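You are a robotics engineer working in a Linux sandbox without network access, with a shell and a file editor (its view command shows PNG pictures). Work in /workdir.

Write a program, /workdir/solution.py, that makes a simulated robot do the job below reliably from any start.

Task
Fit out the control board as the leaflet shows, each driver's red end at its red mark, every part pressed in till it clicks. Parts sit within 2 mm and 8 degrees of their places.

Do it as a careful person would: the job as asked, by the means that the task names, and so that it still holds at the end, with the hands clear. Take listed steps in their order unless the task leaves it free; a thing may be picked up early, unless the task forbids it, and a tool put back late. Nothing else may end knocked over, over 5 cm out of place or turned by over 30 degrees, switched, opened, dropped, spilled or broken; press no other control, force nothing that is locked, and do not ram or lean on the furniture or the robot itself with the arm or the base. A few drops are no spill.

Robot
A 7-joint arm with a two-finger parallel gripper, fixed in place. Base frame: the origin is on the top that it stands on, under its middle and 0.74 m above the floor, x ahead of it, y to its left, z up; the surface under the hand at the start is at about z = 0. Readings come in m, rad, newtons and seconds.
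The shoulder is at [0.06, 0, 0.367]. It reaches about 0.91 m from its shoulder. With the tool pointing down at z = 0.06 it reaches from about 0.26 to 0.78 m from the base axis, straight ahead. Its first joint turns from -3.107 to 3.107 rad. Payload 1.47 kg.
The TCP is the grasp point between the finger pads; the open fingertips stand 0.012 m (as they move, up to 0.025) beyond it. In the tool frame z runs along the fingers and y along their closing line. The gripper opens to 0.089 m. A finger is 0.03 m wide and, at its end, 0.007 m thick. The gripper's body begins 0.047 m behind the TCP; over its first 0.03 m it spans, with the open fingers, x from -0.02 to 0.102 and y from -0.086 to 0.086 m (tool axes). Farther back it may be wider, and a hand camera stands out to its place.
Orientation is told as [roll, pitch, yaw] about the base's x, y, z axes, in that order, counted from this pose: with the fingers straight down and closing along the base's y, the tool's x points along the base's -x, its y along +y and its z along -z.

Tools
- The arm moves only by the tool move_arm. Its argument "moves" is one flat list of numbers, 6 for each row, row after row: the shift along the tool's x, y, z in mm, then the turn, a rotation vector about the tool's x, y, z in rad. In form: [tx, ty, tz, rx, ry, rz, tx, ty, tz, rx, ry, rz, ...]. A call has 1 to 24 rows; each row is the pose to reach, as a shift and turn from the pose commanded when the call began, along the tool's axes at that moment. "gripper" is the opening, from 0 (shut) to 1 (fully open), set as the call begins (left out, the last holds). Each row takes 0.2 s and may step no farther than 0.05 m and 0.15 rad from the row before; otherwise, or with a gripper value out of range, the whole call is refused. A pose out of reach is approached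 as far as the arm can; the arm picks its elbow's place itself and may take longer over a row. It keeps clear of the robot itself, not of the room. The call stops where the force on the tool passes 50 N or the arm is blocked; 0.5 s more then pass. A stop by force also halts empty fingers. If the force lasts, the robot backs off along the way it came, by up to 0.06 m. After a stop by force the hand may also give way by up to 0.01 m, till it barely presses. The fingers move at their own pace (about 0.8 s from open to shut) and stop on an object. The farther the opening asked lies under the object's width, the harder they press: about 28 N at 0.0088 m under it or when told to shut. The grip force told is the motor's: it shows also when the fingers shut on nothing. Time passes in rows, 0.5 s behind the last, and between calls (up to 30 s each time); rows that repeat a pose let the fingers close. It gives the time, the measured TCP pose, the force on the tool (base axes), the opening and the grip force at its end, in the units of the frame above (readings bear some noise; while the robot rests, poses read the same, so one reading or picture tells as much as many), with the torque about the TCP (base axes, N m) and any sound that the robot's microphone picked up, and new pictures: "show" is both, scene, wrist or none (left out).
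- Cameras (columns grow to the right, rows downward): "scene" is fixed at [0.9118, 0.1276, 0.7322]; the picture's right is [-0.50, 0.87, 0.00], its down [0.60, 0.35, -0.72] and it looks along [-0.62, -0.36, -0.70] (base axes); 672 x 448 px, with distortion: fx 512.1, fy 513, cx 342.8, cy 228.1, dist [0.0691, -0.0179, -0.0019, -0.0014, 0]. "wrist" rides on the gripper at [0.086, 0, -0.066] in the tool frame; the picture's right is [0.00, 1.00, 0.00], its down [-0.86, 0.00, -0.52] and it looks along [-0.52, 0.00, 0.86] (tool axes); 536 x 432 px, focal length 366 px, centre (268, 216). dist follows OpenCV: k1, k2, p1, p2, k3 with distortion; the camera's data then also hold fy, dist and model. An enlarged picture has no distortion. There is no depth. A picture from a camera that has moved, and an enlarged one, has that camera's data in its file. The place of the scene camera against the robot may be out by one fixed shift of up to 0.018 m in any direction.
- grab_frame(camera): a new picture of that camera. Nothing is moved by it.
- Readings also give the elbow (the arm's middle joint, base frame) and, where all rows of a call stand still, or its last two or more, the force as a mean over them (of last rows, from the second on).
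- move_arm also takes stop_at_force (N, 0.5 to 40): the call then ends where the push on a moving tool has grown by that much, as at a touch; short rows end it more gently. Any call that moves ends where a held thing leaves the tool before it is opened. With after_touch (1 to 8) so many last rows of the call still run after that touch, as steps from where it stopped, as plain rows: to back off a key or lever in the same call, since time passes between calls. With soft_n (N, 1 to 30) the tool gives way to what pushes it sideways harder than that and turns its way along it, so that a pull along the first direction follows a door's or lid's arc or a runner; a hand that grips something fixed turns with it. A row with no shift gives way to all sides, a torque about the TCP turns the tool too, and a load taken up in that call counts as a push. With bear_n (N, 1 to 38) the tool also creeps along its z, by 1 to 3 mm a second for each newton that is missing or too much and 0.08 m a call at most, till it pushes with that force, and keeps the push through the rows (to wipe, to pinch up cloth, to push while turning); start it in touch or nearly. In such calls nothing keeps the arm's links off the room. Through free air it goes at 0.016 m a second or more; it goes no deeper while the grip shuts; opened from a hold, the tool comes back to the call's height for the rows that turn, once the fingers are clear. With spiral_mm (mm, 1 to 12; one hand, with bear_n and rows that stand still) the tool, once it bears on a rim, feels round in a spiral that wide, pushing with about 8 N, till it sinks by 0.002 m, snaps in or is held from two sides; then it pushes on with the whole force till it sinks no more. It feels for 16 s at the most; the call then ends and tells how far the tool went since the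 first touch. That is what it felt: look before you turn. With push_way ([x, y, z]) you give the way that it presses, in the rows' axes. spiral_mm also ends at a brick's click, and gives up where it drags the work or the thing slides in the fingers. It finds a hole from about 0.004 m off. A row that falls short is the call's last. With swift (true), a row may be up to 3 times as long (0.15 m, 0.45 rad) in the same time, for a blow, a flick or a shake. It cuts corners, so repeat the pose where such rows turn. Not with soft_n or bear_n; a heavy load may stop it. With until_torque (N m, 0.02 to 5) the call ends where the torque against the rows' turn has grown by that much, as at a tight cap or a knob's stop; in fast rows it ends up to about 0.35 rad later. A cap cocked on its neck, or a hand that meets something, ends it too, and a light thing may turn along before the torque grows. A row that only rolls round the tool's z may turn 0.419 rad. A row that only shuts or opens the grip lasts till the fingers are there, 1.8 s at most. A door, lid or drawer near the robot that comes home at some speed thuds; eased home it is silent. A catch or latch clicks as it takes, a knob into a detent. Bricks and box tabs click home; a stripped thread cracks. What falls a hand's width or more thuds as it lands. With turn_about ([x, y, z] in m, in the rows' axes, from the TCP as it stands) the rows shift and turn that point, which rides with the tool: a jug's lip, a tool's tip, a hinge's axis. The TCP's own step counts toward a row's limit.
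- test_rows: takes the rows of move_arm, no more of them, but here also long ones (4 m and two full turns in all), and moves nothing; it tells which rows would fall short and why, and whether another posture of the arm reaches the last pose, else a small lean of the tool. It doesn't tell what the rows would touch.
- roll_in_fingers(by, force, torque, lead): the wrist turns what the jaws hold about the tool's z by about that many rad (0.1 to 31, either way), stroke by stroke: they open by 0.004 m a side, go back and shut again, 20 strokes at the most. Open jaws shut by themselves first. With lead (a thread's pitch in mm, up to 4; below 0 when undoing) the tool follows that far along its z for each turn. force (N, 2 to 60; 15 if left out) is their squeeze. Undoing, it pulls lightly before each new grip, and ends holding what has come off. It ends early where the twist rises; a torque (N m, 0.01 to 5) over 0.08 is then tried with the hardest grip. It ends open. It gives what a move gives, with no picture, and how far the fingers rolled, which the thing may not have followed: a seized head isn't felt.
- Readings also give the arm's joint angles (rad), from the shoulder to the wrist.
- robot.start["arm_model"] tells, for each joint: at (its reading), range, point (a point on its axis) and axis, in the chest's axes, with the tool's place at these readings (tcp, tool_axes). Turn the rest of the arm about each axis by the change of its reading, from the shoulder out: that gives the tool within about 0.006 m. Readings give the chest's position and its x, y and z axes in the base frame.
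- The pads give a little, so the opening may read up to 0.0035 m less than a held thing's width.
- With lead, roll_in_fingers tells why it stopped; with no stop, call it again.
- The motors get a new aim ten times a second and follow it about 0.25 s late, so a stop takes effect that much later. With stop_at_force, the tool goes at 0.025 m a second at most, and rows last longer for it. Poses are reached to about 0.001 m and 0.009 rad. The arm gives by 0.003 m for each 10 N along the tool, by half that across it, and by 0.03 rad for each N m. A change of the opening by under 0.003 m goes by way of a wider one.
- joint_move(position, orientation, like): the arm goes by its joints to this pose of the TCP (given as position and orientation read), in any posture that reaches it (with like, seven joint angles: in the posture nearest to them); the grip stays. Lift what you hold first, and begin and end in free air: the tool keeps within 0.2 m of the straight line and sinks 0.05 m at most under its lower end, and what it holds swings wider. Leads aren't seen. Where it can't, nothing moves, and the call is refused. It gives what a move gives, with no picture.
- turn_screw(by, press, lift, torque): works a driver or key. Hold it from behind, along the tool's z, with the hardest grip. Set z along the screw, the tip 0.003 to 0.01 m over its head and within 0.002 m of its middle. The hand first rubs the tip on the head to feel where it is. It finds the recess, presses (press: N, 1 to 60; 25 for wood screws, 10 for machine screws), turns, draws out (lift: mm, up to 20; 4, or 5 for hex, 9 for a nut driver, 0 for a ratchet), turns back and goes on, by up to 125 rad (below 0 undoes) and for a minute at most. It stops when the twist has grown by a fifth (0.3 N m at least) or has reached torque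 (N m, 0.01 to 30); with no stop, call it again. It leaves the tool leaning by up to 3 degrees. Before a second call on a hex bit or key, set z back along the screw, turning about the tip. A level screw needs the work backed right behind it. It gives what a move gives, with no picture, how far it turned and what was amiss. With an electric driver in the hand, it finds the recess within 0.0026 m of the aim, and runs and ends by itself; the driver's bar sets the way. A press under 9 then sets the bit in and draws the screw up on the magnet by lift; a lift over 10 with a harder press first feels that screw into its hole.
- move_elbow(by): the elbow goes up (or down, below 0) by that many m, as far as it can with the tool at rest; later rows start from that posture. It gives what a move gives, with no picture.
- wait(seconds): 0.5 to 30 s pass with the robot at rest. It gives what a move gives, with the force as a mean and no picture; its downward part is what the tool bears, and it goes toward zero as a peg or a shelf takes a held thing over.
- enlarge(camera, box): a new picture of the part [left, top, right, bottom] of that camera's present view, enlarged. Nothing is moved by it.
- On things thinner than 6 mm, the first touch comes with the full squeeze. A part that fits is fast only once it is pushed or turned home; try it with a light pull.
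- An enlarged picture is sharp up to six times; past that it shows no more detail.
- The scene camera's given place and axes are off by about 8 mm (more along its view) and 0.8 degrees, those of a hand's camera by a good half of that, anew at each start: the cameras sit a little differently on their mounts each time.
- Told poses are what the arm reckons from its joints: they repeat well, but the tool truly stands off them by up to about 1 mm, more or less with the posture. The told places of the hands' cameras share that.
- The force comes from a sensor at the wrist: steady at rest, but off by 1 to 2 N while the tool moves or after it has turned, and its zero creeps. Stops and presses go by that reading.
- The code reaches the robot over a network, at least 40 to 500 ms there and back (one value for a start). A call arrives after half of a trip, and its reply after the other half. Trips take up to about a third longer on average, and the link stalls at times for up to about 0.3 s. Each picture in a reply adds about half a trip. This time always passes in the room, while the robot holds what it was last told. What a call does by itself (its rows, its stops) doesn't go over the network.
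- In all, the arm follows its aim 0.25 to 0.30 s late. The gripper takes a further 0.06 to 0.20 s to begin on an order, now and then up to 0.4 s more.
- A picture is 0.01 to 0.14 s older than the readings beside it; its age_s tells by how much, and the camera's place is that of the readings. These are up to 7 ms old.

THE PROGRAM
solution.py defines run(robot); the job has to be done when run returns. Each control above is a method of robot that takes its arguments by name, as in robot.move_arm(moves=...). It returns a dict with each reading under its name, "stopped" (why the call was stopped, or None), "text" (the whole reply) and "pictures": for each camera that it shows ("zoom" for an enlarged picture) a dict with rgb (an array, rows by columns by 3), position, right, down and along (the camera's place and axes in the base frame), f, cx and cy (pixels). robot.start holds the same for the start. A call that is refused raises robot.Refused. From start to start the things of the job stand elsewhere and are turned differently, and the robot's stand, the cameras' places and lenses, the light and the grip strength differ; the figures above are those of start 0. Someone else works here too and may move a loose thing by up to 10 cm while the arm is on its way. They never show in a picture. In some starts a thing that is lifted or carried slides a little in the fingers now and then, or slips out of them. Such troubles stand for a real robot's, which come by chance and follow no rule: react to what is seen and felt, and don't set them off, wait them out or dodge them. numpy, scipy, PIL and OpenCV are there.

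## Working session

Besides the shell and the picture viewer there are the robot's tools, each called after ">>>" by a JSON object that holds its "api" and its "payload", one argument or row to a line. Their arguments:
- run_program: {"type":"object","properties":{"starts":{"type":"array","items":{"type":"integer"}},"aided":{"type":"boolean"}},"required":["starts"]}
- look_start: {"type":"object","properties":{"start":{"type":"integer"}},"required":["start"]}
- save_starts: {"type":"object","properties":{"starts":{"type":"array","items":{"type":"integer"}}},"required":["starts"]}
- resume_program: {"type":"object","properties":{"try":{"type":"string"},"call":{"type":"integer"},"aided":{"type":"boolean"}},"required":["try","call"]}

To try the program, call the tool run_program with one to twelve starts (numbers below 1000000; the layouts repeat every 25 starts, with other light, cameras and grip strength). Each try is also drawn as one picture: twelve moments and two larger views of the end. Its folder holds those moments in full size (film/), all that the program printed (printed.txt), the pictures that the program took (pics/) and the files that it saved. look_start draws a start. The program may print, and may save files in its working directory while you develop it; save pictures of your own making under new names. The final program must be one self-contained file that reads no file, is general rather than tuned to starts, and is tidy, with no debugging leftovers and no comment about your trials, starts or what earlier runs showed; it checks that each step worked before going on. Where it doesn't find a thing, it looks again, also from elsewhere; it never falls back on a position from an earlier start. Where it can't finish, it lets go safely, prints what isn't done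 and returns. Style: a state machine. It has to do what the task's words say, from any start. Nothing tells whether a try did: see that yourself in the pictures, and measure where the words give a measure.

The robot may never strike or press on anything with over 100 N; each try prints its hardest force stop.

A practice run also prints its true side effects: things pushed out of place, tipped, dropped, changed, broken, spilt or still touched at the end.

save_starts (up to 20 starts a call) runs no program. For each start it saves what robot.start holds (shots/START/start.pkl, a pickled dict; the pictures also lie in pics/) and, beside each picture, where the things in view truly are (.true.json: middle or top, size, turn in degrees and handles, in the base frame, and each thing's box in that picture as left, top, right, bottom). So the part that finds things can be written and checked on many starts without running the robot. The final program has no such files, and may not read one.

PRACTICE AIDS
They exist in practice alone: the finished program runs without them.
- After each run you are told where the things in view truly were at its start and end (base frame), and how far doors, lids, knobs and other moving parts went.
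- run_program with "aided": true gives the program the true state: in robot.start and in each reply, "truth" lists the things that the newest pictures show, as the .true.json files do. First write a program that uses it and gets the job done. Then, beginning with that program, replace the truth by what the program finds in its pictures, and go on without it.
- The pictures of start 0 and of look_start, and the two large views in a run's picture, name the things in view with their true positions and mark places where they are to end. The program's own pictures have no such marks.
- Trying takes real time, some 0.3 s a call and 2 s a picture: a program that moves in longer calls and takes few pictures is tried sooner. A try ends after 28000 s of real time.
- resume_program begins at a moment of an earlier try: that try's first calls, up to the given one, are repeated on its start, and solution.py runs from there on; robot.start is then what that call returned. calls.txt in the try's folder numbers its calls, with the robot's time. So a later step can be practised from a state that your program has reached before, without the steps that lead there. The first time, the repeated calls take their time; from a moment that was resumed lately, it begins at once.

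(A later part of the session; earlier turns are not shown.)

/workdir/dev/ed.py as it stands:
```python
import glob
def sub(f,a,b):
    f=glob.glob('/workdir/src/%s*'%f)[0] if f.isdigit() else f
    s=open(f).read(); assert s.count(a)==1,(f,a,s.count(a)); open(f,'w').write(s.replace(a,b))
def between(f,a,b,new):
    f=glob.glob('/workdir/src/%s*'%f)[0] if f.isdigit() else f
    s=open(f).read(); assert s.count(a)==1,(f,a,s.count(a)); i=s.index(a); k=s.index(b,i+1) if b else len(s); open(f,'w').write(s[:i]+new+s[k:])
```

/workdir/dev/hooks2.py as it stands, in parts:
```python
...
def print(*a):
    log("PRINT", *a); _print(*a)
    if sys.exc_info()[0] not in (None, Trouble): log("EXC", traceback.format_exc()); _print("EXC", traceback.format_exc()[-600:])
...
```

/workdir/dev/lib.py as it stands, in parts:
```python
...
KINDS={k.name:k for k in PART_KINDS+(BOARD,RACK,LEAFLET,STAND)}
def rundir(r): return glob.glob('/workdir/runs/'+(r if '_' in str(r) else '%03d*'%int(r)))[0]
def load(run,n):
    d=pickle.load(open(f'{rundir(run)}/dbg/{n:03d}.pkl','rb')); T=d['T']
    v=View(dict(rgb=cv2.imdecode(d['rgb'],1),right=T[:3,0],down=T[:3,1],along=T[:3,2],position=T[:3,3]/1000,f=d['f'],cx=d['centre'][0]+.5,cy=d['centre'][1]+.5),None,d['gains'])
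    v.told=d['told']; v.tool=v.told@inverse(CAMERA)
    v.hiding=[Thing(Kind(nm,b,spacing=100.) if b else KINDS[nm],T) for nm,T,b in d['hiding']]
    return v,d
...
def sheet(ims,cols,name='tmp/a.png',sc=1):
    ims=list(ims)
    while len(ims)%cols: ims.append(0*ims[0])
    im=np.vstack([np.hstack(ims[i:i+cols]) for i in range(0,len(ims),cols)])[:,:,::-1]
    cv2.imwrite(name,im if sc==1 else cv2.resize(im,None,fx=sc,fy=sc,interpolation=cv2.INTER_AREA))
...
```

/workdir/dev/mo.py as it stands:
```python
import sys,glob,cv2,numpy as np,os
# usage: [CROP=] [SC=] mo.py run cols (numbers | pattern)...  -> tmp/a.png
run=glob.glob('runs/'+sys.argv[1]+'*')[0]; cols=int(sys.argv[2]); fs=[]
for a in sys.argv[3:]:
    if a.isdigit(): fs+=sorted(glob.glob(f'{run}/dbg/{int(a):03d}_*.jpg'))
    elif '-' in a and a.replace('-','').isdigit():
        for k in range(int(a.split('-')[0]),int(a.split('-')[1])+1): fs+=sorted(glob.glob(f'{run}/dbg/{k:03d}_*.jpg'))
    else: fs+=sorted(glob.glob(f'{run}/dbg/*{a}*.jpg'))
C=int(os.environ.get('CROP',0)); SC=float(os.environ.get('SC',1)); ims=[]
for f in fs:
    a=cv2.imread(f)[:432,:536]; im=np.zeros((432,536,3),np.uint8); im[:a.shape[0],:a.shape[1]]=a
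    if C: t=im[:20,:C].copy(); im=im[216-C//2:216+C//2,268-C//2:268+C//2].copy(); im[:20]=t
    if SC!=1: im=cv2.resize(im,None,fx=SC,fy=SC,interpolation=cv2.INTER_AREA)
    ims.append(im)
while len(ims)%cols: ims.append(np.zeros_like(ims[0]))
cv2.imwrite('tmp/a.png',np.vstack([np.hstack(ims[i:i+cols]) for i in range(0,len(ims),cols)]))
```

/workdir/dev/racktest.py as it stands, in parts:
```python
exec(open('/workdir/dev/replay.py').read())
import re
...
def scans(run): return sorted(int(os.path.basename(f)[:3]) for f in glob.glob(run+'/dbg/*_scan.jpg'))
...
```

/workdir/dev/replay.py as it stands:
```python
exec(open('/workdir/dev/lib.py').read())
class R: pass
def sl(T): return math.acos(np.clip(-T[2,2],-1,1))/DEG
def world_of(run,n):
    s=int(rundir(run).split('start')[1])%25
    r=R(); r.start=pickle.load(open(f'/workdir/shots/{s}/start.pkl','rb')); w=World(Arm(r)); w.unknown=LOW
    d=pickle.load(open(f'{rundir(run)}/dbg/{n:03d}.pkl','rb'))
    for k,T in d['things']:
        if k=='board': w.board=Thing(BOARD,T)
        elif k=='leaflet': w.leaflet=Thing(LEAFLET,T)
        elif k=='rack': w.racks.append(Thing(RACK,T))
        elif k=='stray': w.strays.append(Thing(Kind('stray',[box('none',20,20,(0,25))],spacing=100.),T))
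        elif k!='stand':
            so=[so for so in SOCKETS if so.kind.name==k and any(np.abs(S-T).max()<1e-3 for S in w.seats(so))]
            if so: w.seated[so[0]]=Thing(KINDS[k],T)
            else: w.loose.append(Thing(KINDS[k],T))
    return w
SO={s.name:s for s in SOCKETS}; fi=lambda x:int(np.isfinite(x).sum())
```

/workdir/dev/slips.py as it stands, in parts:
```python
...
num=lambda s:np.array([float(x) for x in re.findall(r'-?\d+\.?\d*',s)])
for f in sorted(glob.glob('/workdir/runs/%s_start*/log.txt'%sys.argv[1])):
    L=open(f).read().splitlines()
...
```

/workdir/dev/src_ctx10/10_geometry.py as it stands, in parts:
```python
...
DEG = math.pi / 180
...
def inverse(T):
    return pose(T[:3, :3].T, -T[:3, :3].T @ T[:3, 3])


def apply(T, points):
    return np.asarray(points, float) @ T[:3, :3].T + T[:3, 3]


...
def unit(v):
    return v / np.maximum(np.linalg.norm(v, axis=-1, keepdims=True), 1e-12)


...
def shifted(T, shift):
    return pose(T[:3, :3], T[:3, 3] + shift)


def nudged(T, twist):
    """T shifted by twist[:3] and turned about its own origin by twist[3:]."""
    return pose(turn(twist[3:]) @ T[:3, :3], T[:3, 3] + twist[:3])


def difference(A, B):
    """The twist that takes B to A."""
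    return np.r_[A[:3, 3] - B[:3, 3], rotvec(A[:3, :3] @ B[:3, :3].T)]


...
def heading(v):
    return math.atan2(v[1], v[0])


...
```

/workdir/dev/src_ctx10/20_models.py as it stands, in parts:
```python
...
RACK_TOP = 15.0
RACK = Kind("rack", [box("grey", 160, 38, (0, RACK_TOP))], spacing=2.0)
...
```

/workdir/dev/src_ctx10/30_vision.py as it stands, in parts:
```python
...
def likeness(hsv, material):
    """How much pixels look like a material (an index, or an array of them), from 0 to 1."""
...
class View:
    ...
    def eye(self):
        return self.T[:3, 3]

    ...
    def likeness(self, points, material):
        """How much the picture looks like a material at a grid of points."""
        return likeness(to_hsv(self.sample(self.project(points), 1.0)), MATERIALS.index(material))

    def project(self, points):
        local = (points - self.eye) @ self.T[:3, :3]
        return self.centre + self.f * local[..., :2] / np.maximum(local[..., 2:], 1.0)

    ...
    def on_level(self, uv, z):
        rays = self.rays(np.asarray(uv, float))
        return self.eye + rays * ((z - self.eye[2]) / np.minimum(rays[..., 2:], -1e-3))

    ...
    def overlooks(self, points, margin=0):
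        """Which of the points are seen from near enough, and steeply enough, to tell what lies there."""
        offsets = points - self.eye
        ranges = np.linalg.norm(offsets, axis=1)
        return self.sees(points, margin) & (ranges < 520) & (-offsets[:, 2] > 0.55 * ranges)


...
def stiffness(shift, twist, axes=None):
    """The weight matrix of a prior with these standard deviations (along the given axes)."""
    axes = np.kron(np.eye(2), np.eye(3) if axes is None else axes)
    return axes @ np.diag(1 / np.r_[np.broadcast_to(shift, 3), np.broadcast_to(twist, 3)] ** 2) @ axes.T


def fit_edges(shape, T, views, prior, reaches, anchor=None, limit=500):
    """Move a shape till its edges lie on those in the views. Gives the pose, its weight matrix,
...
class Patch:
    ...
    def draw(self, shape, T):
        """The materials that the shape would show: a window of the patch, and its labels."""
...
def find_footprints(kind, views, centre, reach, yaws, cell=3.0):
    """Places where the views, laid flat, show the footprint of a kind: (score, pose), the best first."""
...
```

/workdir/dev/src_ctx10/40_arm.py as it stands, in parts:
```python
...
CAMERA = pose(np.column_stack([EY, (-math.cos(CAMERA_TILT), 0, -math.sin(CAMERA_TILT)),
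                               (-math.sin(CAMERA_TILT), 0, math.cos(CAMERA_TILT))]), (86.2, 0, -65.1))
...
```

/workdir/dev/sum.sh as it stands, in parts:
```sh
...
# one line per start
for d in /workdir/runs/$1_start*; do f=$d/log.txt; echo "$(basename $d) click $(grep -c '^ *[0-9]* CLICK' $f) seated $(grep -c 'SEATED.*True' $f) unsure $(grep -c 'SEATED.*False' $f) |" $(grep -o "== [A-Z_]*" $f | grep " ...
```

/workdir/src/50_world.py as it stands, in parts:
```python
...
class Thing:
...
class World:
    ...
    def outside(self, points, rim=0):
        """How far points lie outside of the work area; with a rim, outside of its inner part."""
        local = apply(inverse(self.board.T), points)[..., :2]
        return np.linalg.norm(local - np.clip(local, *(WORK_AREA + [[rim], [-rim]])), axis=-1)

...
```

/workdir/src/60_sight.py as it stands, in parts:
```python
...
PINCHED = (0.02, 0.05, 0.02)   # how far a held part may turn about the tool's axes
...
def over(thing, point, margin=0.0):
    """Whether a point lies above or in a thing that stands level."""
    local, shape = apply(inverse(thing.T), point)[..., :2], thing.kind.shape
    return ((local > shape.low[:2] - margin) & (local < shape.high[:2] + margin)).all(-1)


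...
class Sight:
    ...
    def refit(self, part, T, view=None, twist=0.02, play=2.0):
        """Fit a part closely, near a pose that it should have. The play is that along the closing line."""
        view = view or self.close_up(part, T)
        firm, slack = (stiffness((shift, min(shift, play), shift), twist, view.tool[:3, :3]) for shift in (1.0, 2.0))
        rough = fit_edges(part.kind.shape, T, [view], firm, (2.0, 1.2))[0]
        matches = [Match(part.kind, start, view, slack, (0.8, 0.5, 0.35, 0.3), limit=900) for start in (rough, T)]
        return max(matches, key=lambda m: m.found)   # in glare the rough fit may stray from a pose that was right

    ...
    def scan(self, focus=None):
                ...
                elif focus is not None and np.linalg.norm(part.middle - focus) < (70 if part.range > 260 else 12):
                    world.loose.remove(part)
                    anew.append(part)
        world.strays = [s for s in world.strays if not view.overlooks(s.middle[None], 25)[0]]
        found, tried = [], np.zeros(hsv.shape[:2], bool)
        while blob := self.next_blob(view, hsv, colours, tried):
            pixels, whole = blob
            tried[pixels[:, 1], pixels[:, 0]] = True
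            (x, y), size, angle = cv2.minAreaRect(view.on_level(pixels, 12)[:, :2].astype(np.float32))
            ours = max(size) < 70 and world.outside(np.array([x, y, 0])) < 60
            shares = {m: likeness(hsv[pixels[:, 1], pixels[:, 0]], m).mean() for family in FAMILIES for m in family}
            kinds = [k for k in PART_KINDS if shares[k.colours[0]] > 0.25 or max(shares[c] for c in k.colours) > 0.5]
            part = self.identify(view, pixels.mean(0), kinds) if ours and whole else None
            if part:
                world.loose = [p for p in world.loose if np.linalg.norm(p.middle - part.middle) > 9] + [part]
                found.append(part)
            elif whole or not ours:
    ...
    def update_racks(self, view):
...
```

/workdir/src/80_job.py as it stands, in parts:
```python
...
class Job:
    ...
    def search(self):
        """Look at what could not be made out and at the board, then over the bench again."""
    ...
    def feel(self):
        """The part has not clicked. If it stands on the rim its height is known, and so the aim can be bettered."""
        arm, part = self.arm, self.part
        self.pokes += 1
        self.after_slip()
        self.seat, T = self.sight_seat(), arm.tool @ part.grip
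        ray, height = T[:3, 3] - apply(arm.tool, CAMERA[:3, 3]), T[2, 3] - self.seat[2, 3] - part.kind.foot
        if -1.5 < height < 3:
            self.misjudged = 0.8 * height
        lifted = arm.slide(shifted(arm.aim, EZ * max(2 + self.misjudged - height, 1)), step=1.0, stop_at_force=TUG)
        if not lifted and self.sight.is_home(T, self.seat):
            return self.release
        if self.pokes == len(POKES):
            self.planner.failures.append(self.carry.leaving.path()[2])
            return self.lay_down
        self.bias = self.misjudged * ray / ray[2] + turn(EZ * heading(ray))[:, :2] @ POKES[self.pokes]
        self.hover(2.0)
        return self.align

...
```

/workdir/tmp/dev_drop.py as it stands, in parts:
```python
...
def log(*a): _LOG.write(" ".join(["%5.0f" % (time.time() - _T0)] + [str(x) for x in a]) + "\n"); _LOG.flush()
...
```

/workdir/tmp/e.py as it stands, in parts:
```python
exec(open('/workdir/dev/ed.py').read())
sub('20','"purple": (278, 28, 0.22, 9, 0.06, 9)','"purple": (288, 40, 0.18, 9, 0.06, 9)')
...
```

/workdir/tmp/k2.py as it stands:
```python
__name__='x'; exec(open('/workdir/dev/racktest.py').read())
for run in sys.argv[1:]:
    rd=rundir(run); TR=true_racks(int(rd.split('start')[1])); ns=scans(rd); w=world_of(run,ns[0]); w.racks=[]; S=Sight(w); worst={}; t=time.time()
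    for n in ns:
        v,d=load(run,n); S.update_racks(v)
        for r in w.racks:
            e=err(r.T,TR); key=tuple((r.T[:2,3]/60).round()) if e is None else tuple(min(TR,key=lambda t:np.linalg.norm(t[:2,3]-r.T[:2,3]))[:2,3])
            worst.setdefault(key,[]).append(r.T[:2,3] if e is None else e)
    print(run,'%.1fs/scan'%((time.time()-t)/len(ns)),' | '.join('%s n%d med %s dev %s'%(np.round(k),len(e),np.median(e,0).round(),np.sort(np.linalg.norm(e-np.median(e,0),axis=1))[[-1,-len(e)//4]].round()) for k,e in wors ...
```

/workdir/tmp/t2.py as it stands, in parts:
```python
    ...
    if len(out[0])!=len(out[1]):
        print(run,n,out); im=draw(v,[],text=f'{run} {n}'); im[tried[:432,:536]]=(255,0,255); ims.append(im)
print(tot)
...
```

```bash
cd /workdir && export OMP_NUM_THREADS=1 OPENBLAS_NUM_THREADS=1 && cat > tmp/sl.py <<'E'
exec(open('/workdir/dev/replay.py').read())
import re
# for each logged slide (>1.2 mm): found along the line of sight
for run in sys.argv[1:]:
    L=open(rundir(run)+'/log.txt').read().splitlines(); S=Sight.__new__(Sight); prev=0
    for i,l in enumerate(L):
        m=re.search(r'#(\d+)',l)
        g=re.search(r'grip #(\d+).*change \[(\S+) (\S+) (\S+) \|',l)
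        if g and math.hypot(float(g[2]),float(g[4]))>1.2 and 'BAD' not in l:
            v,d=load(run,prev+1); part=Thing(KINDS[d['kind']],None)
            g0=inverse(v.tool)@d['guess']; dd=re.search(r'change \[(.*)\]',l)[1].split(']')[0].replace('|','').split(); dd=np.array(dd,float)*[1,1,1,DEG,DEG,DEG]
            g1=nudged(g0,dd); ray=unit((apply(g1,part.kind.shape.middle)-CAMERA[:3,3])*[1,0,1]); out=[]
            for s in (0,-6,-4,-2,2,4,6):
                mm=S.refit(part,v.tool@shifted(g1,s*ray),v,PINCHED,0.02); e=difference(inverse(v.tool)@mm.T,g1); out.append((mm.found,mm.support,e[:3]@ray,e[4]/DEG))
            best=max(out); nxt=next((x for x in L[i:] if 'CLICK' in x or 'SET_DOWN' in x or 'LAY_DOWN' in x or 'RECOVER' in x),'')
            print(run[-7:],prev+1,d['kind'][:11].ljust(11),'slide %.1f %.1f'%(dd[0],dd[2]),'f %.0f s %.2f'%out[0][:2],'| best x%.2f s %.2f ray %.1f rot %.1f |'%(best[0]/out[0][0],*best[1:]),re.sub(r'.*(\[.*\|).*(pokes.*)',r'\1 \2',nxt)[:36],flush=True)
        if m: prev=int(m[1])
E
(python3 tmp/sl.py $(cd runs; ls -d 029_* 026_*) > tmp/o1.txt &); python3 tmp/sl.py $(cd runs; ls -d 031_* 027_*) > tmp/o2.txt; sleep 20; cat tmp/o1.txt tmp/o2.txt | wc -l; cat tmp/o1.txt tmp/o2.txt | awk '{for(i=1;i<=NF;i++) if($i=="ray"){r=$(i+1)}; if (r>0.9||r<-0.9) print}'
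```

```text
24
start30 154 yellow fuse slide -3.1 -0.6 f 28 s 0.91 | best x1.28 s 0.86 ray 4.6 rot -2.9 |   594 == LAY_DOWN 20 A t676
start52 155 red fuse    slide -2.8 0.4 f 33 s 0.87 | best x1.41 s 0.83 ray -1.6 rot 0.9 | [1.75 0.09 -0.79 | pokes 0
start40 156 red fuse    slide -0.6 -1.1 f 40 s 0.99 | best x1.09 s 0.87 ray 3.3 rot -1.0 |   827 == SET_DOWN 10 A t875
start56 239 stick       slide -1.2 0.4 f 29 s 0.95 | best x1.01 s 0.96 ray -1.0 rot 0.5 | [-0.36 0.71 0.67 | pokes 0
start71 324 stick       slide 3.6 -0.1 f 43 s 0.92 | best x1.26 s 0.63 ray -3.8 rot -0.3 | [3.39 -0.01 3.96 | pokes 7
```

```bash
cd /workdir && export OMP_NUM_THREADS=1 OPENBLAS_NUM_THREADS=1 && sed -i 's/best=max(out);/best=max(out); print("      ",[("%.0f %.2f r%.1f a%.0f"%o) for o in out]);/' tmp/sl.py && (python3 tmp/sl.py $(cd runs; ls -d 029_* 026_*) > tmp/o1.txt &); python3 tmp/sl.py $(cd runs; ls -d 031_* 027_*) > tmp/o2.txt; sleep 10; cat tmp/o1.txt tmp/o2.txt | tr -d "'" | cut -c1-160
```

```text
       [67 0.95 r0.1 a0, 62 0.82 r-0.4 a0, 66 0.95 r-0.1 a0, 66 0.95 r0.0 a0, 66 0.95 r0.1 a0, 66 0.95 r0.2 a-0, 50 0.74 r4.6 a-2]
start25 309 relay       slide -0.2 2.4 f 67 s 0.95 | best x1.00 s 0.95 ray 0.1 rot 0.0 | [0.16 -0.31 0.81 | pokes 0
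       [297 0.90 r-0.0 a-0, 298 0.90 r-0.3 a-0, 296 0.90 r-0.2 a-0, 296 0.90 r-0.1 a-0, 297 0.90 r0.0 a-0, 296 0.90 r0.2 a-0, 296 0.90 r0.3 a-0]
start28 87 extruder dr slide -0.1 -1.2 f 297 s 0.90 | best x1.00 s 0.90 ray -0.3 rot -0.2 | [0.85 -0.45 0.38 | pokes 0
       [28 0.91 r0.0 a-0, 32 0.76 r-5.2 a3, 34 0.81 r-3.3 a2, 27 0.91 r-1.9 a1, 29 0.91 r1.4 a-1, 30 0.87 r3.0 a-2, 36 0.86 r4.6 a-3]
start30 154 yellow fuse slide -3.1 -0.6 f 28 s 0.91 | best x1.28 s 0.86 ray 4.6 rot -2.9 |   594 == LAY_DOWN 20 A t676
       [117 0.75 r0.0 a0, 114 0.74 r-0.4 a-0, 115 0.75 r-0.2 a0, 116 0.75 r-0.0 a0, 117 0.76 r0.1 a0, 116 0.75 r0.3 a0, 84 0.55 r2.0 a-3]
start30 333 wide plug   slide -1.7 0.2 f 117 s 0.75 | best x1.00 s 0.76 ray 0.1 rot 0.1 |   850 == SET_DOWN 24 V IN t1047
       [336 0.89 r0.0 a0, 335 0.88 r-0.1 a0, 335 0.88 r-0.1 a0, 335 0.88 r-0.0 a0, 336 0.88 r0.1 a0, 336 0.89 r0.1 a0, 336 0.89 r0.2 a0]
start41 64 axis driver slide 0.4 4.5 f 336 s 0.89 | best x1.00 s 0.89 ray 0.1 rot 0.0 | [-0.08 -0.63 0.02 | pokes 0
       [81 0.80 r0.2 a0, 78 0.78 r-0.7 a-0, 81 0.80 r-0.4 a-0, 82 0.81 r-0.0 a0, 81 0.79 r0.4 a0, 80 0.78 r0.6 a0, 80 0.77 r0.8 a0]
start41 183 narrow plug slide -0.2 2.1 f 81 s 0.80 | best x1.01 s 0.81 ray -0.0 rot 0.0 |   765 == RECOVER HOT END t780
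       [316 0.88 r0.0 a0, 315 0.88 r-0.1 a0, 316 0.88 r-0.1 a0, 316 0.88 r-0.0 a0, 315 0.88 r0.1 a0, 312 0.87 r0.2 a0, 311 0.87 r0.3 a0]
start46 59 axis driver slide -0.2 3.1 f 316 s 0.88 | best x1.00 s 0.88 ray -0.0 rot 0.0 | [0.22 0.71 0.01 | pokes 0
       [59 0.80 r-0.1 a0, 54 0.57 r-2.9 a1, 59 0.79 r-0.3 a0, 59 0.80 r-0.2 a0, 60 0.81 r0.1 a-0, 60 0.81 r0.3 a-0, 44 0.62 r3.2 a-1]
start46 361 relay       slide -0.2 2.8 f 59 s 0.80 | best x1.02 s 0.81 ray 0.1 rot -0.1 | [-0.35 0.68 0.03 | pokes 0
       [59 0.77 r0.3 a-0, 54 0.71 r-5.6 a1, 56 0.73 r-3.6 a1, 57 0.75 r-1.3 a0, 59 0.77 r0.9 a-0, 51 0.71 r2.8 a-1, 49 0.67 r5.3 a-1]
start49 123 yellow fuse slide 0.5 1.3 f 59 s 0.77 | best x1.00 s 0.77 ray 0.9 rot -0.4 |   693 == SET_DOWN 20 A t621
       [33 0.87 r0.1 a-0, 29 0.75 r-5.1 a3, 46 0.81 r-3.3 a2, 46 0.83 r-1.6 a1, 46 0.83 r1.6 a-1, 35 0.88 r3.4 a-2, 36 0.88 r4.7 a-3]
start52 155 red fuse    slide -2.8 0.4 f 33 s 0.87 | best x1.41 s 0.83 ray -1.6 rot 0.9 | [1.75 0.09 -0.79 | pokes 0
       [102 0.70 r0.1 a-0, 100 0.68 r-0.5 a1, 101 0.69 r-0.3 a0, 102 0.69 r-0.1 a0, 101 0.70 r0.4 a-1, 102 0.71 r0.7 a-1, 99 0.68 r1.3 a-2]
start54 249 wide plug   slide -0.0 1.3 f 102 s 0.70 | best x1.01 s 0.71 ray 0.7 rot -1.1 |   721 == SET_DOWN 24 V IN t647
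       [120 0.82 r0.2 a0, 117 0.79 r-1.0 a1, 118 0.80 r-0.2 a-0, 120 0.81 r-0.0 a-0, 121 0.82 r0.4 a0, 121 0.82 r0.6 a0, 120 0.82 r0.8 a0]
start62 209 wide plug   slide -1.1 0.7 f 120 s 0.82 | best x1.01 s 0.82 ray 0.4 rot 0.1 | [0.61 -0.66 -0.16 | pokes 0
       [119 0.78 r-0.2 a-0, 112 0.74 r-1.1 a-1, 116 0.77 r-0.7 a-0, 119 0.78 r-0.4 a-0, 119 0.78 r0.1 a0, 116 0.76 r0.7 a0, 113 0.74 r1.7 a1]
start62 211 wide plug   slide 0.8 -1.0 f 119 s 0.78 | best x1.00 s 0.78 ray -0.2 rot -0.1 | [0.61 -0.66 -0.16 | pokes 0
       [124 0.66 r0.0 a-0, 125 0.67 r-0.2 a0, 124 0.67 r-0.1 a0, 125 0.67 r-0.1 a-0, 123 0.66 r0.1 a-0, 122 0.65 r0.2 a-0, 120 0.64 r0.3 a-0]
start27 201 wide plug   slide 0.1 1.9 f 124 s 0.66 | best x1.01 s 0.67 ray -0.1 rot -0.1 |   835 == SET_DOWN 24 V IN t782
       [66 0.83 r0.2 a0, 54 0.69 r-3.5 a-2, 60 0.76 r-0.9 a-0, 65 0.82 r-0.1 a-0, 66 0.83 r0.3 a0, 63 0.80 r0.6 a0, 56 0.69 r1.2 a1]
start34 196 narrow plug slide -1.0 0.9 f 66 s 0.83 | best x1.00 s 0.83 ray 0.2 rot 0.1 | [0.45 -1.26 -0.48 | pokes 0
       [88 0.80 r0.1 a0, 85 0.78 r-0.6 a-0, 87 0.79 r-0.3 a-0, 88 0.80 r-0.1 a-0, 87 0.79 r0.4 a0, 86 0.78 r0.7 a0, 82 0.74 r1.1 a0]
start39 158 narrow plug slide -0.4 1.2 f 88 s 0.80 | best x1.00 s 0.80 ray 0.1 rot 0.1 | [-0.01 0.30 -0.43 | pokes 0
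       [40 0.99 r-0.1 a-0, 36 0.89 r-5.7 a2, 36 0.90 r-3.4 a1, 39 0.98 r-1.5 a0, 38 0.95 r1.4 a-1, 44 0.87 r3.3 a-1, 41 0.81 r5.5 a-2]
start40 156 red fuse    slide -0.6 -1.1 f 40 s 0.99 | best x1.09 s 0.87 ray 3.3 rot -1.0 |   827 == SET_DOWN 10 A t875
       [307 0.89 r0.0 a0, 305 0.89 r-0.2 a0, 305 0.89 r-0.1 a0, 306 0.89 r-0.0 a0, 307 0.89 r0.1 a0, 307 0.89 r0.1 a0, 306 0.89 r0.2 a0]
start46 115 extruder dr slide 0.2 1.9 f 307 s 0.89 | best x1.00 s 0.89 ray 0.0 rot 0.1 | [-0.45 0.40 0.25 | pokes 0
       [64 0.88 r0.2 a-0, 59 0.78 r-1.8 a-1, 60 0.84 r-0.7 a-0, 64 0.88 r-0.1 a-0, 63 0.87 r0.3 a0, 64 0.86 r0.5 a0, 62 0.85 r0.8 a0]
start56 142 narrow plug slide -0.8 0.9 f 64 s 0.88 | best x1.00 s 0.88 ray -0.1 rot -0.1 | [0.05 -0.30 -0.43 | pokes 0
       [29 0.95 r0.4 a0, 21 0.68 r-5.2 a-0, 24 0.77 r-3.1 a-0, 30 0.96 r-1.0 a0, 29 0.95 r0.8 a1, 23 0.76 r3.3 a1, 23 0.71 r5.2 a1]
start56 239 stick       slide -1.2 0.4 f 29 s 0.95 | best x1.01 s 0.96 ray -1.0 rot 0.5 | [-0.36 0.71 0.67 | pokes 0
       [90 0.84 r0.1 a-0, 89 0.83 r-0.2 a0, 90 0.84 r-0.1 a0, 90 0.84 r0.1 a-0, 90 0.85 r0.2 a-0, 90 0.85 r0.3 a-0, 90 0.84 r0.4 a-0]
start67 88 extruder dr slide 0.6 2.9 f 90 s 0.84 | best x1.01 s 0.85 ray 0.3 rot -0.2 | [-0.01 0.20 0.51 | pokes 0
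       [74 0.85 r0.2 a0, 64 0.72 r-2.8 a1, 72 0.83 r-0.5 a0, 74 0.85 r-0.1 a0, 70 0.84 r0.4 a0, 69 0.83 r0.5 a0, 67 0.81 r0.9 a0]
start69 171 narrow plug slide -0.9 0.9 f 74 s 0.85 | best x1.00 s 0.85 ray -0.1 rot 0.0 | [0.09 -0.89 -1.00 | pokes 0
       [43 0.92 r-0.0 a-0, 54 0.63 r-3.8 a-0, 34 0.81 r-2.2 a-0, 35 0.84 r-1.0 a0, 41 0.88 r1.0 a-0, 40 0.87 r2.5 a0, 34 0.79 r4.8 a0]
start71 324 stick       slide 3.6 -0.1 f 43 s 0.92 | best x1.26 s 0.63 ray -3.8 rot -0.3 | [3.39 -0.01 3.96 | pokes 7
       [124 0.93 r0.1 a0, 123 0.92 r-0.4 a0, 124 0.93 r-0.2 a0, 124 0.93 r-0.1 a0, 124 0.92 r0.2 a-0, 123 0.92 r0.2 a-0, 123 0.92 r0.3 a-0]
start74 176 wide plug   slide -0.0 1.5 f 124 s 0.93 | best x1.00 s 0.93 ray -0.1 rot 0.0 |   757 == SET_DOWN 24 V IN t640
```

```bash
cd /workdir && python3 - <<'E'
exec(open('/workdir/dev/ed.py').read())
sub('80','if -1.5 < height < 3:','if -1.5 < height < 7.5:')
E
grep -v "footprints\|boardfit\|LAG\|PRESS \|board here\|swing \|scan:" runs/031_start46/log.txt | grep -n "RECOVER" | head; grep -v "footprints\|boardfit\|LAG\|PRESS \|board here\|swing \|scan:\| grip #\|refit" runs/031_start46/log.txt | awk '/== INSPECT 20 A/&&!s{s=1} s&&n++<95' | cut -c1-150
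```

```text
47:  366 == RECOVER Y t196
62:  420 == RECOVER Y t239
299: 1124 == RECOVER 10 A t946
  724 == INSPECT 20 A t539
  732   #139 id relay mid [ 563.9 -106.8   11.5] yaw 10 tilt 0 q 0.89 s 0.89 (free 0.90 0.92 low -0.7) rest d 185 4.2s
  736   #140 id yellow fuse mid [ 593.1 -149.     2.2] yaw -77 tilt 87 q 0.92 s 0.88 (free 0.92 0.88 low -0.0) rest d 157 4.5s
  740   plan yellow fuse w19.0 slant 4>4 final False to [ 493. -397.   17.] grip [ 6.1  0.  26. ] 3.6s
  740 == REACH 20 A t544
  749    fingers 0.0 -> 18.8 F [0.2 0.1 0.1] 28.2
  752 == BRING 20 A t567
  760 == SET_DOWN 20 A t573
  764    ! t579 [ 486.9 -394.9   42.3] F [0.1 0.  0.3] stopped in row 10: force
  766 == INSPECT 20 A t582
  772   #146 id yellow fuse mid [ 463.9 -390.5    2.2] yaw 114 tilt 87 q 0.91 s 0.88 (free 0.88 0.83 low 0.5) rest d 184 3.2s
  778   #147 id STRAY yellow fuse mid [ 475.5 -393.2   21.8] yaw -178 tilt 101 q 0.70 s 0.45 (free 0.70 0.45 low 10.5) FREE d 161 5.4s
  778 == INSPECT 20 A t585
  783   #149 id yellow fuse mid [ 463.7 -390.5    2.2] yaw -66 tilt 87 q 0.91 s 0.88 (free 0.92 0.89 low -0.0) rest d 158 2.7s
  786   plan yellow fuse w19.0 slant 4>4 final False to [ 493. -397.   17.] grip [-2.9  0.  26. ] 3.2s
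  786 == REACH 20 A t592
  796    fingers 0.0 -> 18.8 F [ 0.1 -0.1  0.5] 27.6
  799 == BRING 20 A t613
  805 == SET_DOWN 20 A t617
  811    ! t623 [ 494.9 -397.4   43.1] F [-0.2 -0.1  0.2] stopped in row 9: force
  813 == INSPECT 20 A t626
  823   #155 id yellow fuse mid [ 485.5 -389.6    8.9] yaw -91 tilt 142 q 0.81 s 0.86 (free 0.81 0.86 low -0.1) FREE d 164 7.5s
  824   plan yellow fuse None 1.3s
  824 == RAKE 20 A t630
  834 == INSPECT 20 A t648
  844   #157 id yellow fuse mid [ 485.9 -384.8    9. ] yaw 77 tilt 146 q 0.91 s 0.89 (free 0.91 0.89 low -0.4) FREE d 166 7.6s
  844 == INSPECT 20 A t652
  854   #159 id yellow fuse mid [ 485.6 -384.9    9.1] yaw 77 tilt 146 q 0.91 s 0.89 (free 0.91 0.89 low -0.2) FREE d 154 6.1s
  855   plan yellow fuse None 0.9s
  855 == PLUCK 20 A t659
  859   PLUCK plan yellow fuse w19.0 slant 0 4.3s
  859 == REACH 20 A t659
  869    fingers 17.2 -> 18.8 F [-0.3  0.   0.1] 5.1
  873 == LAY_DOWN 20 A t681
  889    ! t702 [ 427.8 -329.8   27.1] F [0.1 0.2 0.8] stopped in row 11: force
  892 == LOOK_FOR_IT 20 A t707
  897   #163 id yellow fuse mid [ 454.1 -330.     2.2] yaw 90 tilt 87 q 0.93 s 0.91 (free 0.93 0.90 low 0.1) rest d 308 2.7s
  901 == INSPECT 20 A t715
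  910   #166 id yellow fuse mid [ 455.1 -329.9    2.2] yaw -90 tilt 87 q 0.91 s 0.90 (free 0.93 0.91 low -0.1) rest d 155 5.8s
  915   plan yellow fuse w19.0 slant 4>4 final False to [ 493. -397.   17.] grip [-6.1  0.  26. ] 5.8s
  915 == REACH 20 A t718
  926    fingers 0.0 -> 19.2 F [0.2 0.1 0.2] 28.2
  929 == BRING 20 A t740
  933 == SET_DOWN 20 A t741
  938    ! t747 [ 485.1 -393.9   42. ] F [-0.1  0.1  0.6] stopped in row 10: force
  940 == INSPECT 20 A t751
  946   #172 id yellow fuse mid [ 477.7 -386.9    9.4] yaw 140 tilt 180 q 0.94 s 0.93 (free 0.94 0.93 low -0.6) rest d 153 3.1s
  948   plan yellow fuse w4.6 slant 60>30 final False to [ 432. -325.    9.] grip [-3.7  0.  25.2] 2.5s
  948 == REACH 20 A t754
  961    fingers 0.0 -> 4.1 F [-0.4  0.   0. ] 25.8
  965 == BRING 20 A t776
  975 == SET_DOWN 20 A t783
  979    ! t788 [ 443.2 -314.7   30.1] F [0.1 0.  0.2] stopped in row 9: force
  980 == INSPECT 20 A t792
  987   #178 id yellow fuse mid [ 430.3 -328.1    9.5] yaw 22 tilt 90 q 0.87 s 0.86 (free 0.89 0.87 low -0.8) rest d 155 2.4s
  988   plan yellow fuse w4.6 slant 67>23 final True to [ 466. -165.   20.] grip [-6.6  0.  33.3] 0.8s
  988 == REACH 20 A t797
  997    fingers 0.0 -> 5.2 F [ 0.1 -0.1  0.4] 26.6
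 1000 == BRING 20 A t816
 1000 == REPLAN 20 A t816
 1001   plan yellow fuse w4.6 slant -1>23 final True to [ 466. -165.   20.] grip [-5.2  0.1 34.4] 0.6s
 1001 == BRING 20 A t816
 1012 == ALIGN 20 A t828
 1028    ! t843 [ 479.4 -177.4   49.7] F [0.4 0.  0.7] heard: snap stopped in row 16: force
 1030 CLICK 20 A cam -0 [0.55 0.39 0.64 | -0.1 -0.3 -0.3] pokes 0
 1030 == RELEASE 20 A t845
 1034 SEATED 20 A pokes 0 carries 6 [0.08 -0.05 -0.08 | -0.1 0.2 0.0] True
 1035 == INSPECT 10 A t849
 1040   #201 id red fuse mid [ 752.3 -241.1    2.1] yaw 159 tilt 87 q 0.88 s 0.83 (free 0.91 0.87 low -1.9) rest d 216 2.4s
 1042   plan red fuse None 1.0s
 1042 == RAKE 10 A t855
 1057 == INSPECT 10 A t877
 1063   #203 id red fuse mid [ 645.3 -179.1    2.1] yaw 160 tilt 87 q 0.86 s 0.80 (free 0.88 0.83 low -0.9) rest d 157 2.8s
 1068   plan red fuse w19.0 slant 4>4 final False to [330. -91.  17.] grip [ 6.1  0.  26. ] 4.7s
 1068 == REACH 10 A t882
 1076    fingers 0.0 -> 18.8 F [ 0.  -0.2  0.1] 27.7
 1079 == BRING 10 A t900
 1088 == SET_DOWN 10 A t909
 1093    ! t915 [330.4 -98.3  41.7] F [ 0.3 -0.2  1.2] stopped in row 9: force
 1094 == INSPECT 10 A t918
 1099   #209 id red fuse mid [329.7 -94.1  17.1] yaw 180 tilt 87 q 0.86 s 0.79 (free 0.91 0.87 low 14.0) rest d 154 2.6s
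 1102   plan red fuse w19.0 slant 72>15 final True to [ 442. -141.   20.] grip [-7.4  0.  33.1] 2.2s
 1102 == REACH 10 A t921
 1113    fingers 0.0 -> 19.2 F [ 0.3  0.  -0.2] 27.9
 1117 == BRING 10 A t941
 1117 == REPLAN 10 A t941
 1118   plan red fuse w19.0 slant -1>16 final True to [ 442. -141.   20.] grip [-6.4 -0.  34.6] 0.6s
 1118 == BRING 10 A t941
 1124 PRINT Trouble: the part has slipped out of the fingers.
 1124 == RECOVER 10 A t946
 1125 == REPLAN 10 A t947
 1125   plan red fuse w19.0 slant -1>16 final True to [ 442. -141.   20.] grip [-6.3 -0.  34.5] 0.7s
 1125 == BRING 10 A t947
 1135 == ALIGN 10 A t956
 1147    ! t970 [ 454.2 -129.3   51.4] F [-2.2  2.9 11.1] heard: snap
```

```bash
cd /workdir && export OMP_NUM_THREADS=1 OPENBLAS_NUM_THREADS=1 && cat > tmp/k3.py <<'E'
__name__='x'; exec(open('/workdir/dev/racktest.py').read())
run=sys.argv[1]; near=np.array(eval(sys.argv[2]))
rd=rundir(run); ns=scans(rd); w=world_of(run,ns[0]); w.racks=[]; S=Sight(w)
for n in ns:
    v,d=load(run,n); S.update_racks(v)
    old=[T for k,T in d['things'] if k=='rack' and np.linalg.norm(T[:2,3]-near)<50]; new=[r for r in w.racks if np.linalg.norm(r.T[:2,3]-near)<50]
    if new and new[0].eye is v.T or n in (141,148,150): print(n,[(T[:2,3].round(1),round(heading(T[:3,0])/DEG,1)) for T in old],[(r.T[:2,3].round(1),round(heading(r.T[:3,0])/DEG,1),round(r.score,2)) for r in new],'d %.0f'%np.linalg.norm(v.eye[:2]-near))
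E
python3 tmp/k3.py 031_start46 "[540,-453]" | sed 's/array//g; s/np.float32//g'; python3 dev/mo.py 031_start46 3 145 148 154 156 171 173
```

```text
19 [(([ 538.5, -453.9]), 114.4)] [(([ 538.5, -453.9]), 114.4, (0.81))] d 216
25 [(([ 537.4, -448. ]), 114.4)] [(([ 542.4, -458.9]), 114.4, (0.74))] d 246
26 [(([ 536.2, -455.3]), 117.8)] [(([ 539.2, -453.9]), 114.3, (0.72))] d 176
141 [(([ 536.2, -455.3]), 117.8)] [(([ 539.2, -453.9]), 114.3, (0.72))] d 271
148 [(([ 536.2, -455.3]), 117.8)] [(([ 539.2, -453.9]), 114.3, (0.72))] d 36
150 [(([ 536.2, -455.3]), 117.8)] [(([ 539.2, -453.9]), 114.3, (0.72))] d 30
173 [(([ 539. , -453.4]), 114.4)] [(([ 539.1, -453.4]), 114.4, (0.72))] d 142
```

View /workdir/tmp/a.png

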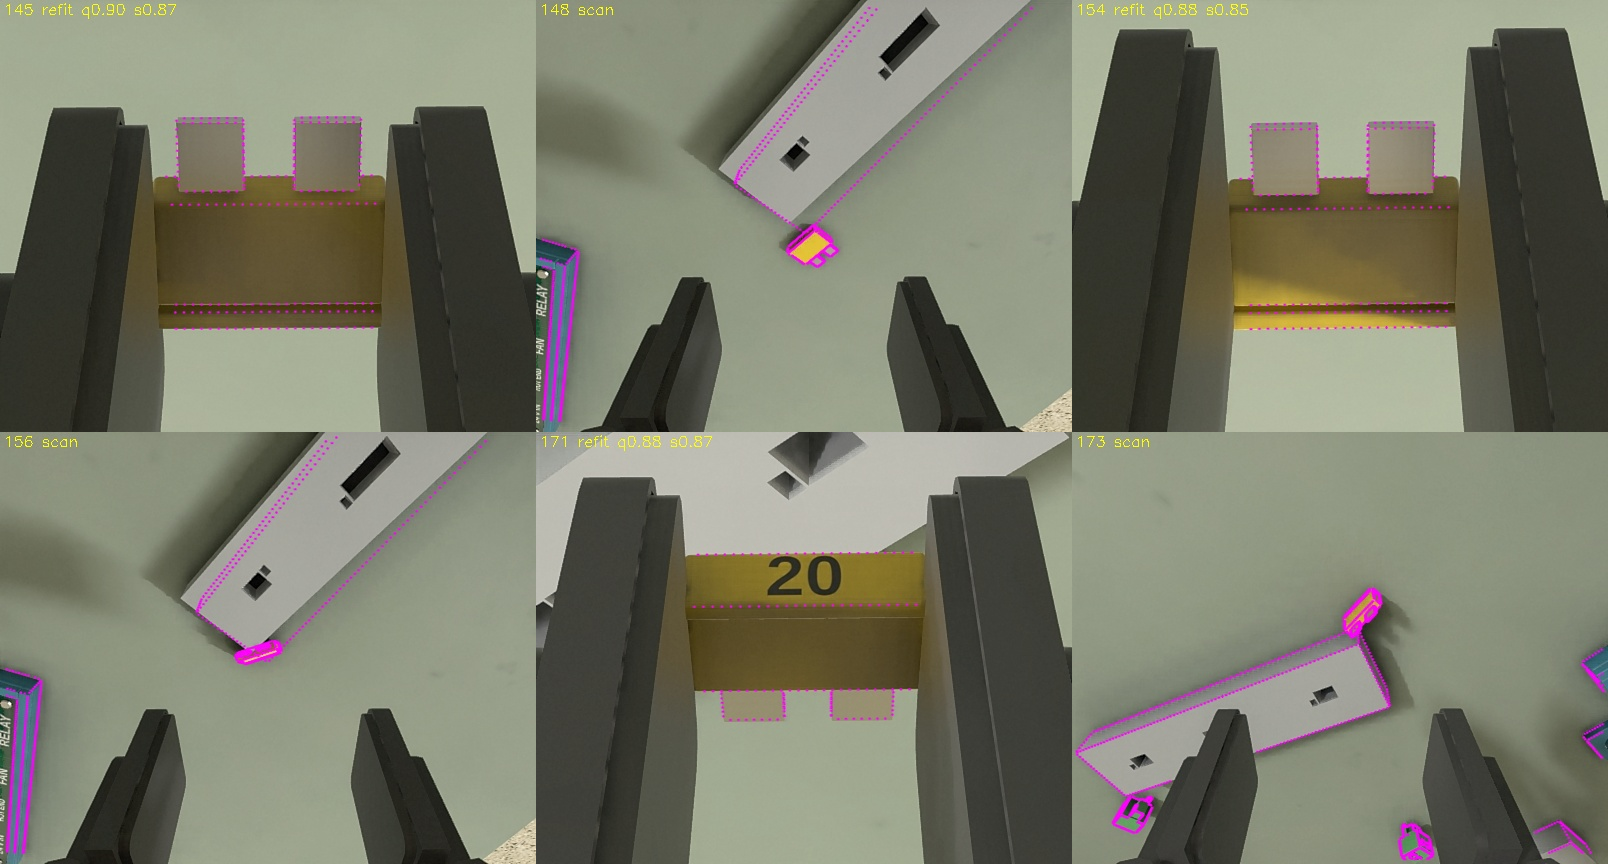

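```bash
cd /workdir && export OMP_NUM_THREADS=1 OPENBLAS_NUM_THREADS=1 && python3 - <<'E'
exec(open('/workdir/dev/ed.py').read())
between('60','    def update_racks(self',None,'''    def update_racks(self, view):
        """Forget the racks that are gone. Note those that are new, or that a new pose suits clearly better."""
        world = self.world
        top = np.array([(x, y, RACK_TOP) for x in range(-72, 73, 8) for y in (-13, 13)], float)
        for rack in list(world.racks):
            points = apply(rack.T, top)
            points = points[view.overlooks(points, 3)]
            if len(points) > 12 and view.likeness(points[None], "grey").mean() < 0.3:
                world.racks.remove(rack)
        centre, prior = view.on_level(view.centre, RACK_TOP), stiffness((5, 5, 0.3), (0.002, 0.002, 0.05))
        reach, seen = 3 * round(np.linalg.norm(centre - view.eye) * 0.36), []
        for score, T in find_footprints(RACK, [view], centre, reach, np.arange(0, 180, 4) * DEG):
            same = [rack for rack in world.racks if over(rack, apply(T, top), 2).mean() > 0.2]
            misplaced = world.outside(T[:3, 3]) > 0 or over(world.board, apply(T, top), -5).any()
            if score < 0.36 or misplaced or any(rack in seen for rack in same):
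                continue
            starts = [rack.T for rack in same] + [shifted(T, along * T[:3, 0]) for along in (0, -8, 8, -16, 16)]
            fits = [fit_edges(RACK.shape, start, [view], prior, (7, 4, 2.5, 1.5)) for start in starts]
            T, _, support, _ = next(fit for fit in fits if fit[2] > max(other[2] for other in fits) - 0.02)
            if support > max([0.3] + [fit_edges(RACK.shape, rack.T, [view], stiffness(0.1, 0.001), (1.5,))[2]
                                      + (0.08 if rack.score > score else -0.02) for rack in same]):
                world.racks = [rack for rack in world.racks if rack not in same] + [Thing(RACK, T)]
                world.racks[-1].score, same = score, world.racks[-1:]
            seen += same
''')
E
grep -n "rack.eye\|\.score" src/*.py dev/*.py | grep -v "^dev/src"; (python3 tmp/k2.py 031_start61 029_start52 031_start46 026_start30 > tmp/o1.txt &); python3 tmp/k2.py 026_start25 029_start54 026_start33 031_start66 031_start71 029_start41; sleep 15; cat tmp/o1.txt
```

```text
src/60_sight.py:395:                                      + (0.08 if rack.score > score else -0.02) for rack in same]):
src/60_sight.py:397:                world.racks[-1].score, same = score, world.racks[-1:]
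026_start25 0.3s/scan [ 534. -345.] n26 med [1. 0.] dev [2. 1.] | [ 9. -2.] n26 med [ 560. -101.] dev [0. 0.] | [  95. -340.] n25 med [0. 0.] dev [1. 0.] | [  85. -230.] n25 med [0. 0.] dev [0. 0.]
029_start54 0.3s/scan [569. 315.] n27 med [1. 0.] dev [1. 1.] | [610. 185.] n27 med [1. 1.] dev [1. 1.] | [ 5. -2.] n26 med [ 307. -103.] dev [2. 1.] | [ 4. -1.] n26 med [222. -32.] dev [1. 0.]
026_start33 0.3s/scan [230. 475.] n27 med [-14.   1.] dev [12. 11.] | [415. 368.] n27 med [-2.  0.] dev [2. 2.] | [ 6. -0.] n26 med [343.  -3.] dev [12.  3.] | [ 4. -0.] n26 med [232. -13.] dev [6. 0.]
031_start66 0.4s/scan [8. 1.] n27 med [490.  84.] dev [1. 1.] | [7. 2.] n27 med [414. 126.] dev [14. 14.] | [ 166. -315.] n26 med [-0.  0.] dev [1. 0.] | [ 1. -4.] n26 med [  82. -244.] dev [0. 0.]
031_start71 0.3s/scan [286. -32.] n35 med [-1. -0.] dev [3. 1.] | [ 9. -8.] n35 med [ 539. -452.] dev [5. 1.] | [12. -5.] n34 med [ 702. -293.] dev [6. 1.] | [363.  83.] n33 med [-0. -1.] dev [1. 0.]
029_start41 0.3s/scan [7. 2.] n34 med [414. 125.] dev [1. 0.] | [8. 1.] n34 med [489.  83.] dev [1. 0.] | [ 166. -315.] n33 med [0. 0.] dev [4. 1.] | [ 1. -4.] n33 med [  81. -244.] dev [5. 2.]
031_start61 0.3s/scan [ 527. -343.] n62 med [-0. -0.] dev [4. 1.] | [4. 1.] n61 med [244.  66.] dev [5. 1.] | [3. 0.] n61 med [180.   3.] dev [2. 1.] | [ 597. -258.] n60 med [ 0. -0.] dev [3. 3.] | [12. -3.] n55 med [ 729. -178.] dev [0. 0.]
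029_start52 0.3s/scan [216. -32.] n34 med [-1. -1.] dev [1. 0.] | [368.  -6.] n34 med [ 0. -2.] dev [4. 2.] | [ 7. -7.] n34 med [ 445. -407.] dev [4. 1.] | [ 633. -294.] n34 med [-2. -0.] dev [36.  6.]
031_start46 0.3s/scan [286. -32.] n44 med [ 1. -0.] dev [3. 1.] | [12. -5.] n43 med [ 703. -294.] dev [3. 0.] | [363.  83.] n42 med [ 0. -1.] dev [0. 0.] | [ 9. -8.] n41 med [ 539. -454.] dev [6. 1.]
026_start30 0.3s/scan [ 180. -225.] n37 med [-3. -6.] dev [7. 6.] | [ 290. -235.] n37 med [-1. -1.] dev [2. 2.] | [ 180. -715.] n36 med [0. 1.] dev [2. 1.] | [  5. -12.] n36 med [ 290. -705.] dev [2. 1.]
```

```bash
cd /workdir && export OMP_NUM_THREADS=1 OPENBLAS_NUM_THREADS=1 && cat > tmp/k4.py <<'E'
__name__='x'; exec(open('/workdir/dev/racktest.py').read())
ims=[]
for run,near in (('026_start33',(230,475)),('026_start33',(343,-3)),('031_start66',(414,126)),('029_start52',(633,-294))):
  rd=rundir(run); ns=scans(rd); w=world_of(run,ns[0]); w.racks=[]; S=Sight(w); last=None; near=np.array(near)
  for n in ns:
    v,d=load(run,n); S.update_racks(v)
    new=[r for r in w.racks if np.linalg.norm(r.T[:2,3]-near)<50]
    if new and new[0] is not last:
        print(run,n,new[0].T[:2,3].round(1),round(heading(new[0].T[:3,0])/DEG,1),'%.2f'%new[0].score)
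        if last is not None and np.linalg.norm(last.T[:2,3]-new[0].T[:2,3])>8:
            im=draw(v,[(RACK.shape,new[0].T)],2,text=f'{run} {n}'); c=(2*v.project(new[0].T[:3,3])).astype(int); c=np.clip(c,(268,216),(804,648)); im=im[c[1]-216:c[1]+216,c[0]-268:c[0]+268].copy(); cv2.putText(im,f'{run} {n}',(3,14),0,.5,(255,255,0)); ims.append(im)
        last=new[0]
sheet(ims[:9],3)
E
python3 tmp/k4.py
```

```text
026_start33 10 [230.6 477.7] 89.9 0.95
026_start33 24 [229.  477.6] 89.6 0.80
026_start33 31 [229.5 480.4] 89.9 0.44
026_start33 72 [230.8 478.5] 90.4 0.58
026_start33 85 [231.4 489. ] 90.7 0.42
026_start33 15 [341.8  -2.3] 90.1 0.71
026_start33 20 [332.9   3.5] 90.0 0.52
026_start33 21 [342.9  -2.7] 90.1 0.48
026_start33 135 [341.5  -5.1] 90.1 0.52
031_start66 9 [414.4 126.3] 44.2 0.92
031_start66 51 [414.1 127.6] 44.1 0.98
031_start66 85 [414.4 127.1] 44.3 0.62
031_start66 108 [404.2 116.4] 44.3 0.67
031_start66 245 [415.  126.7] 44.2 0.72
029_start52 12 [ 607.1 -266.9] 135.3 0.41
029_start52 14 [ 631.4 -293.2] 135.2 0.80
029_start52 24 [ 636.1 -296.3] 135.2 0.62
029_start52 98 [ 631.8 -292.8] 135.2 0.67
```

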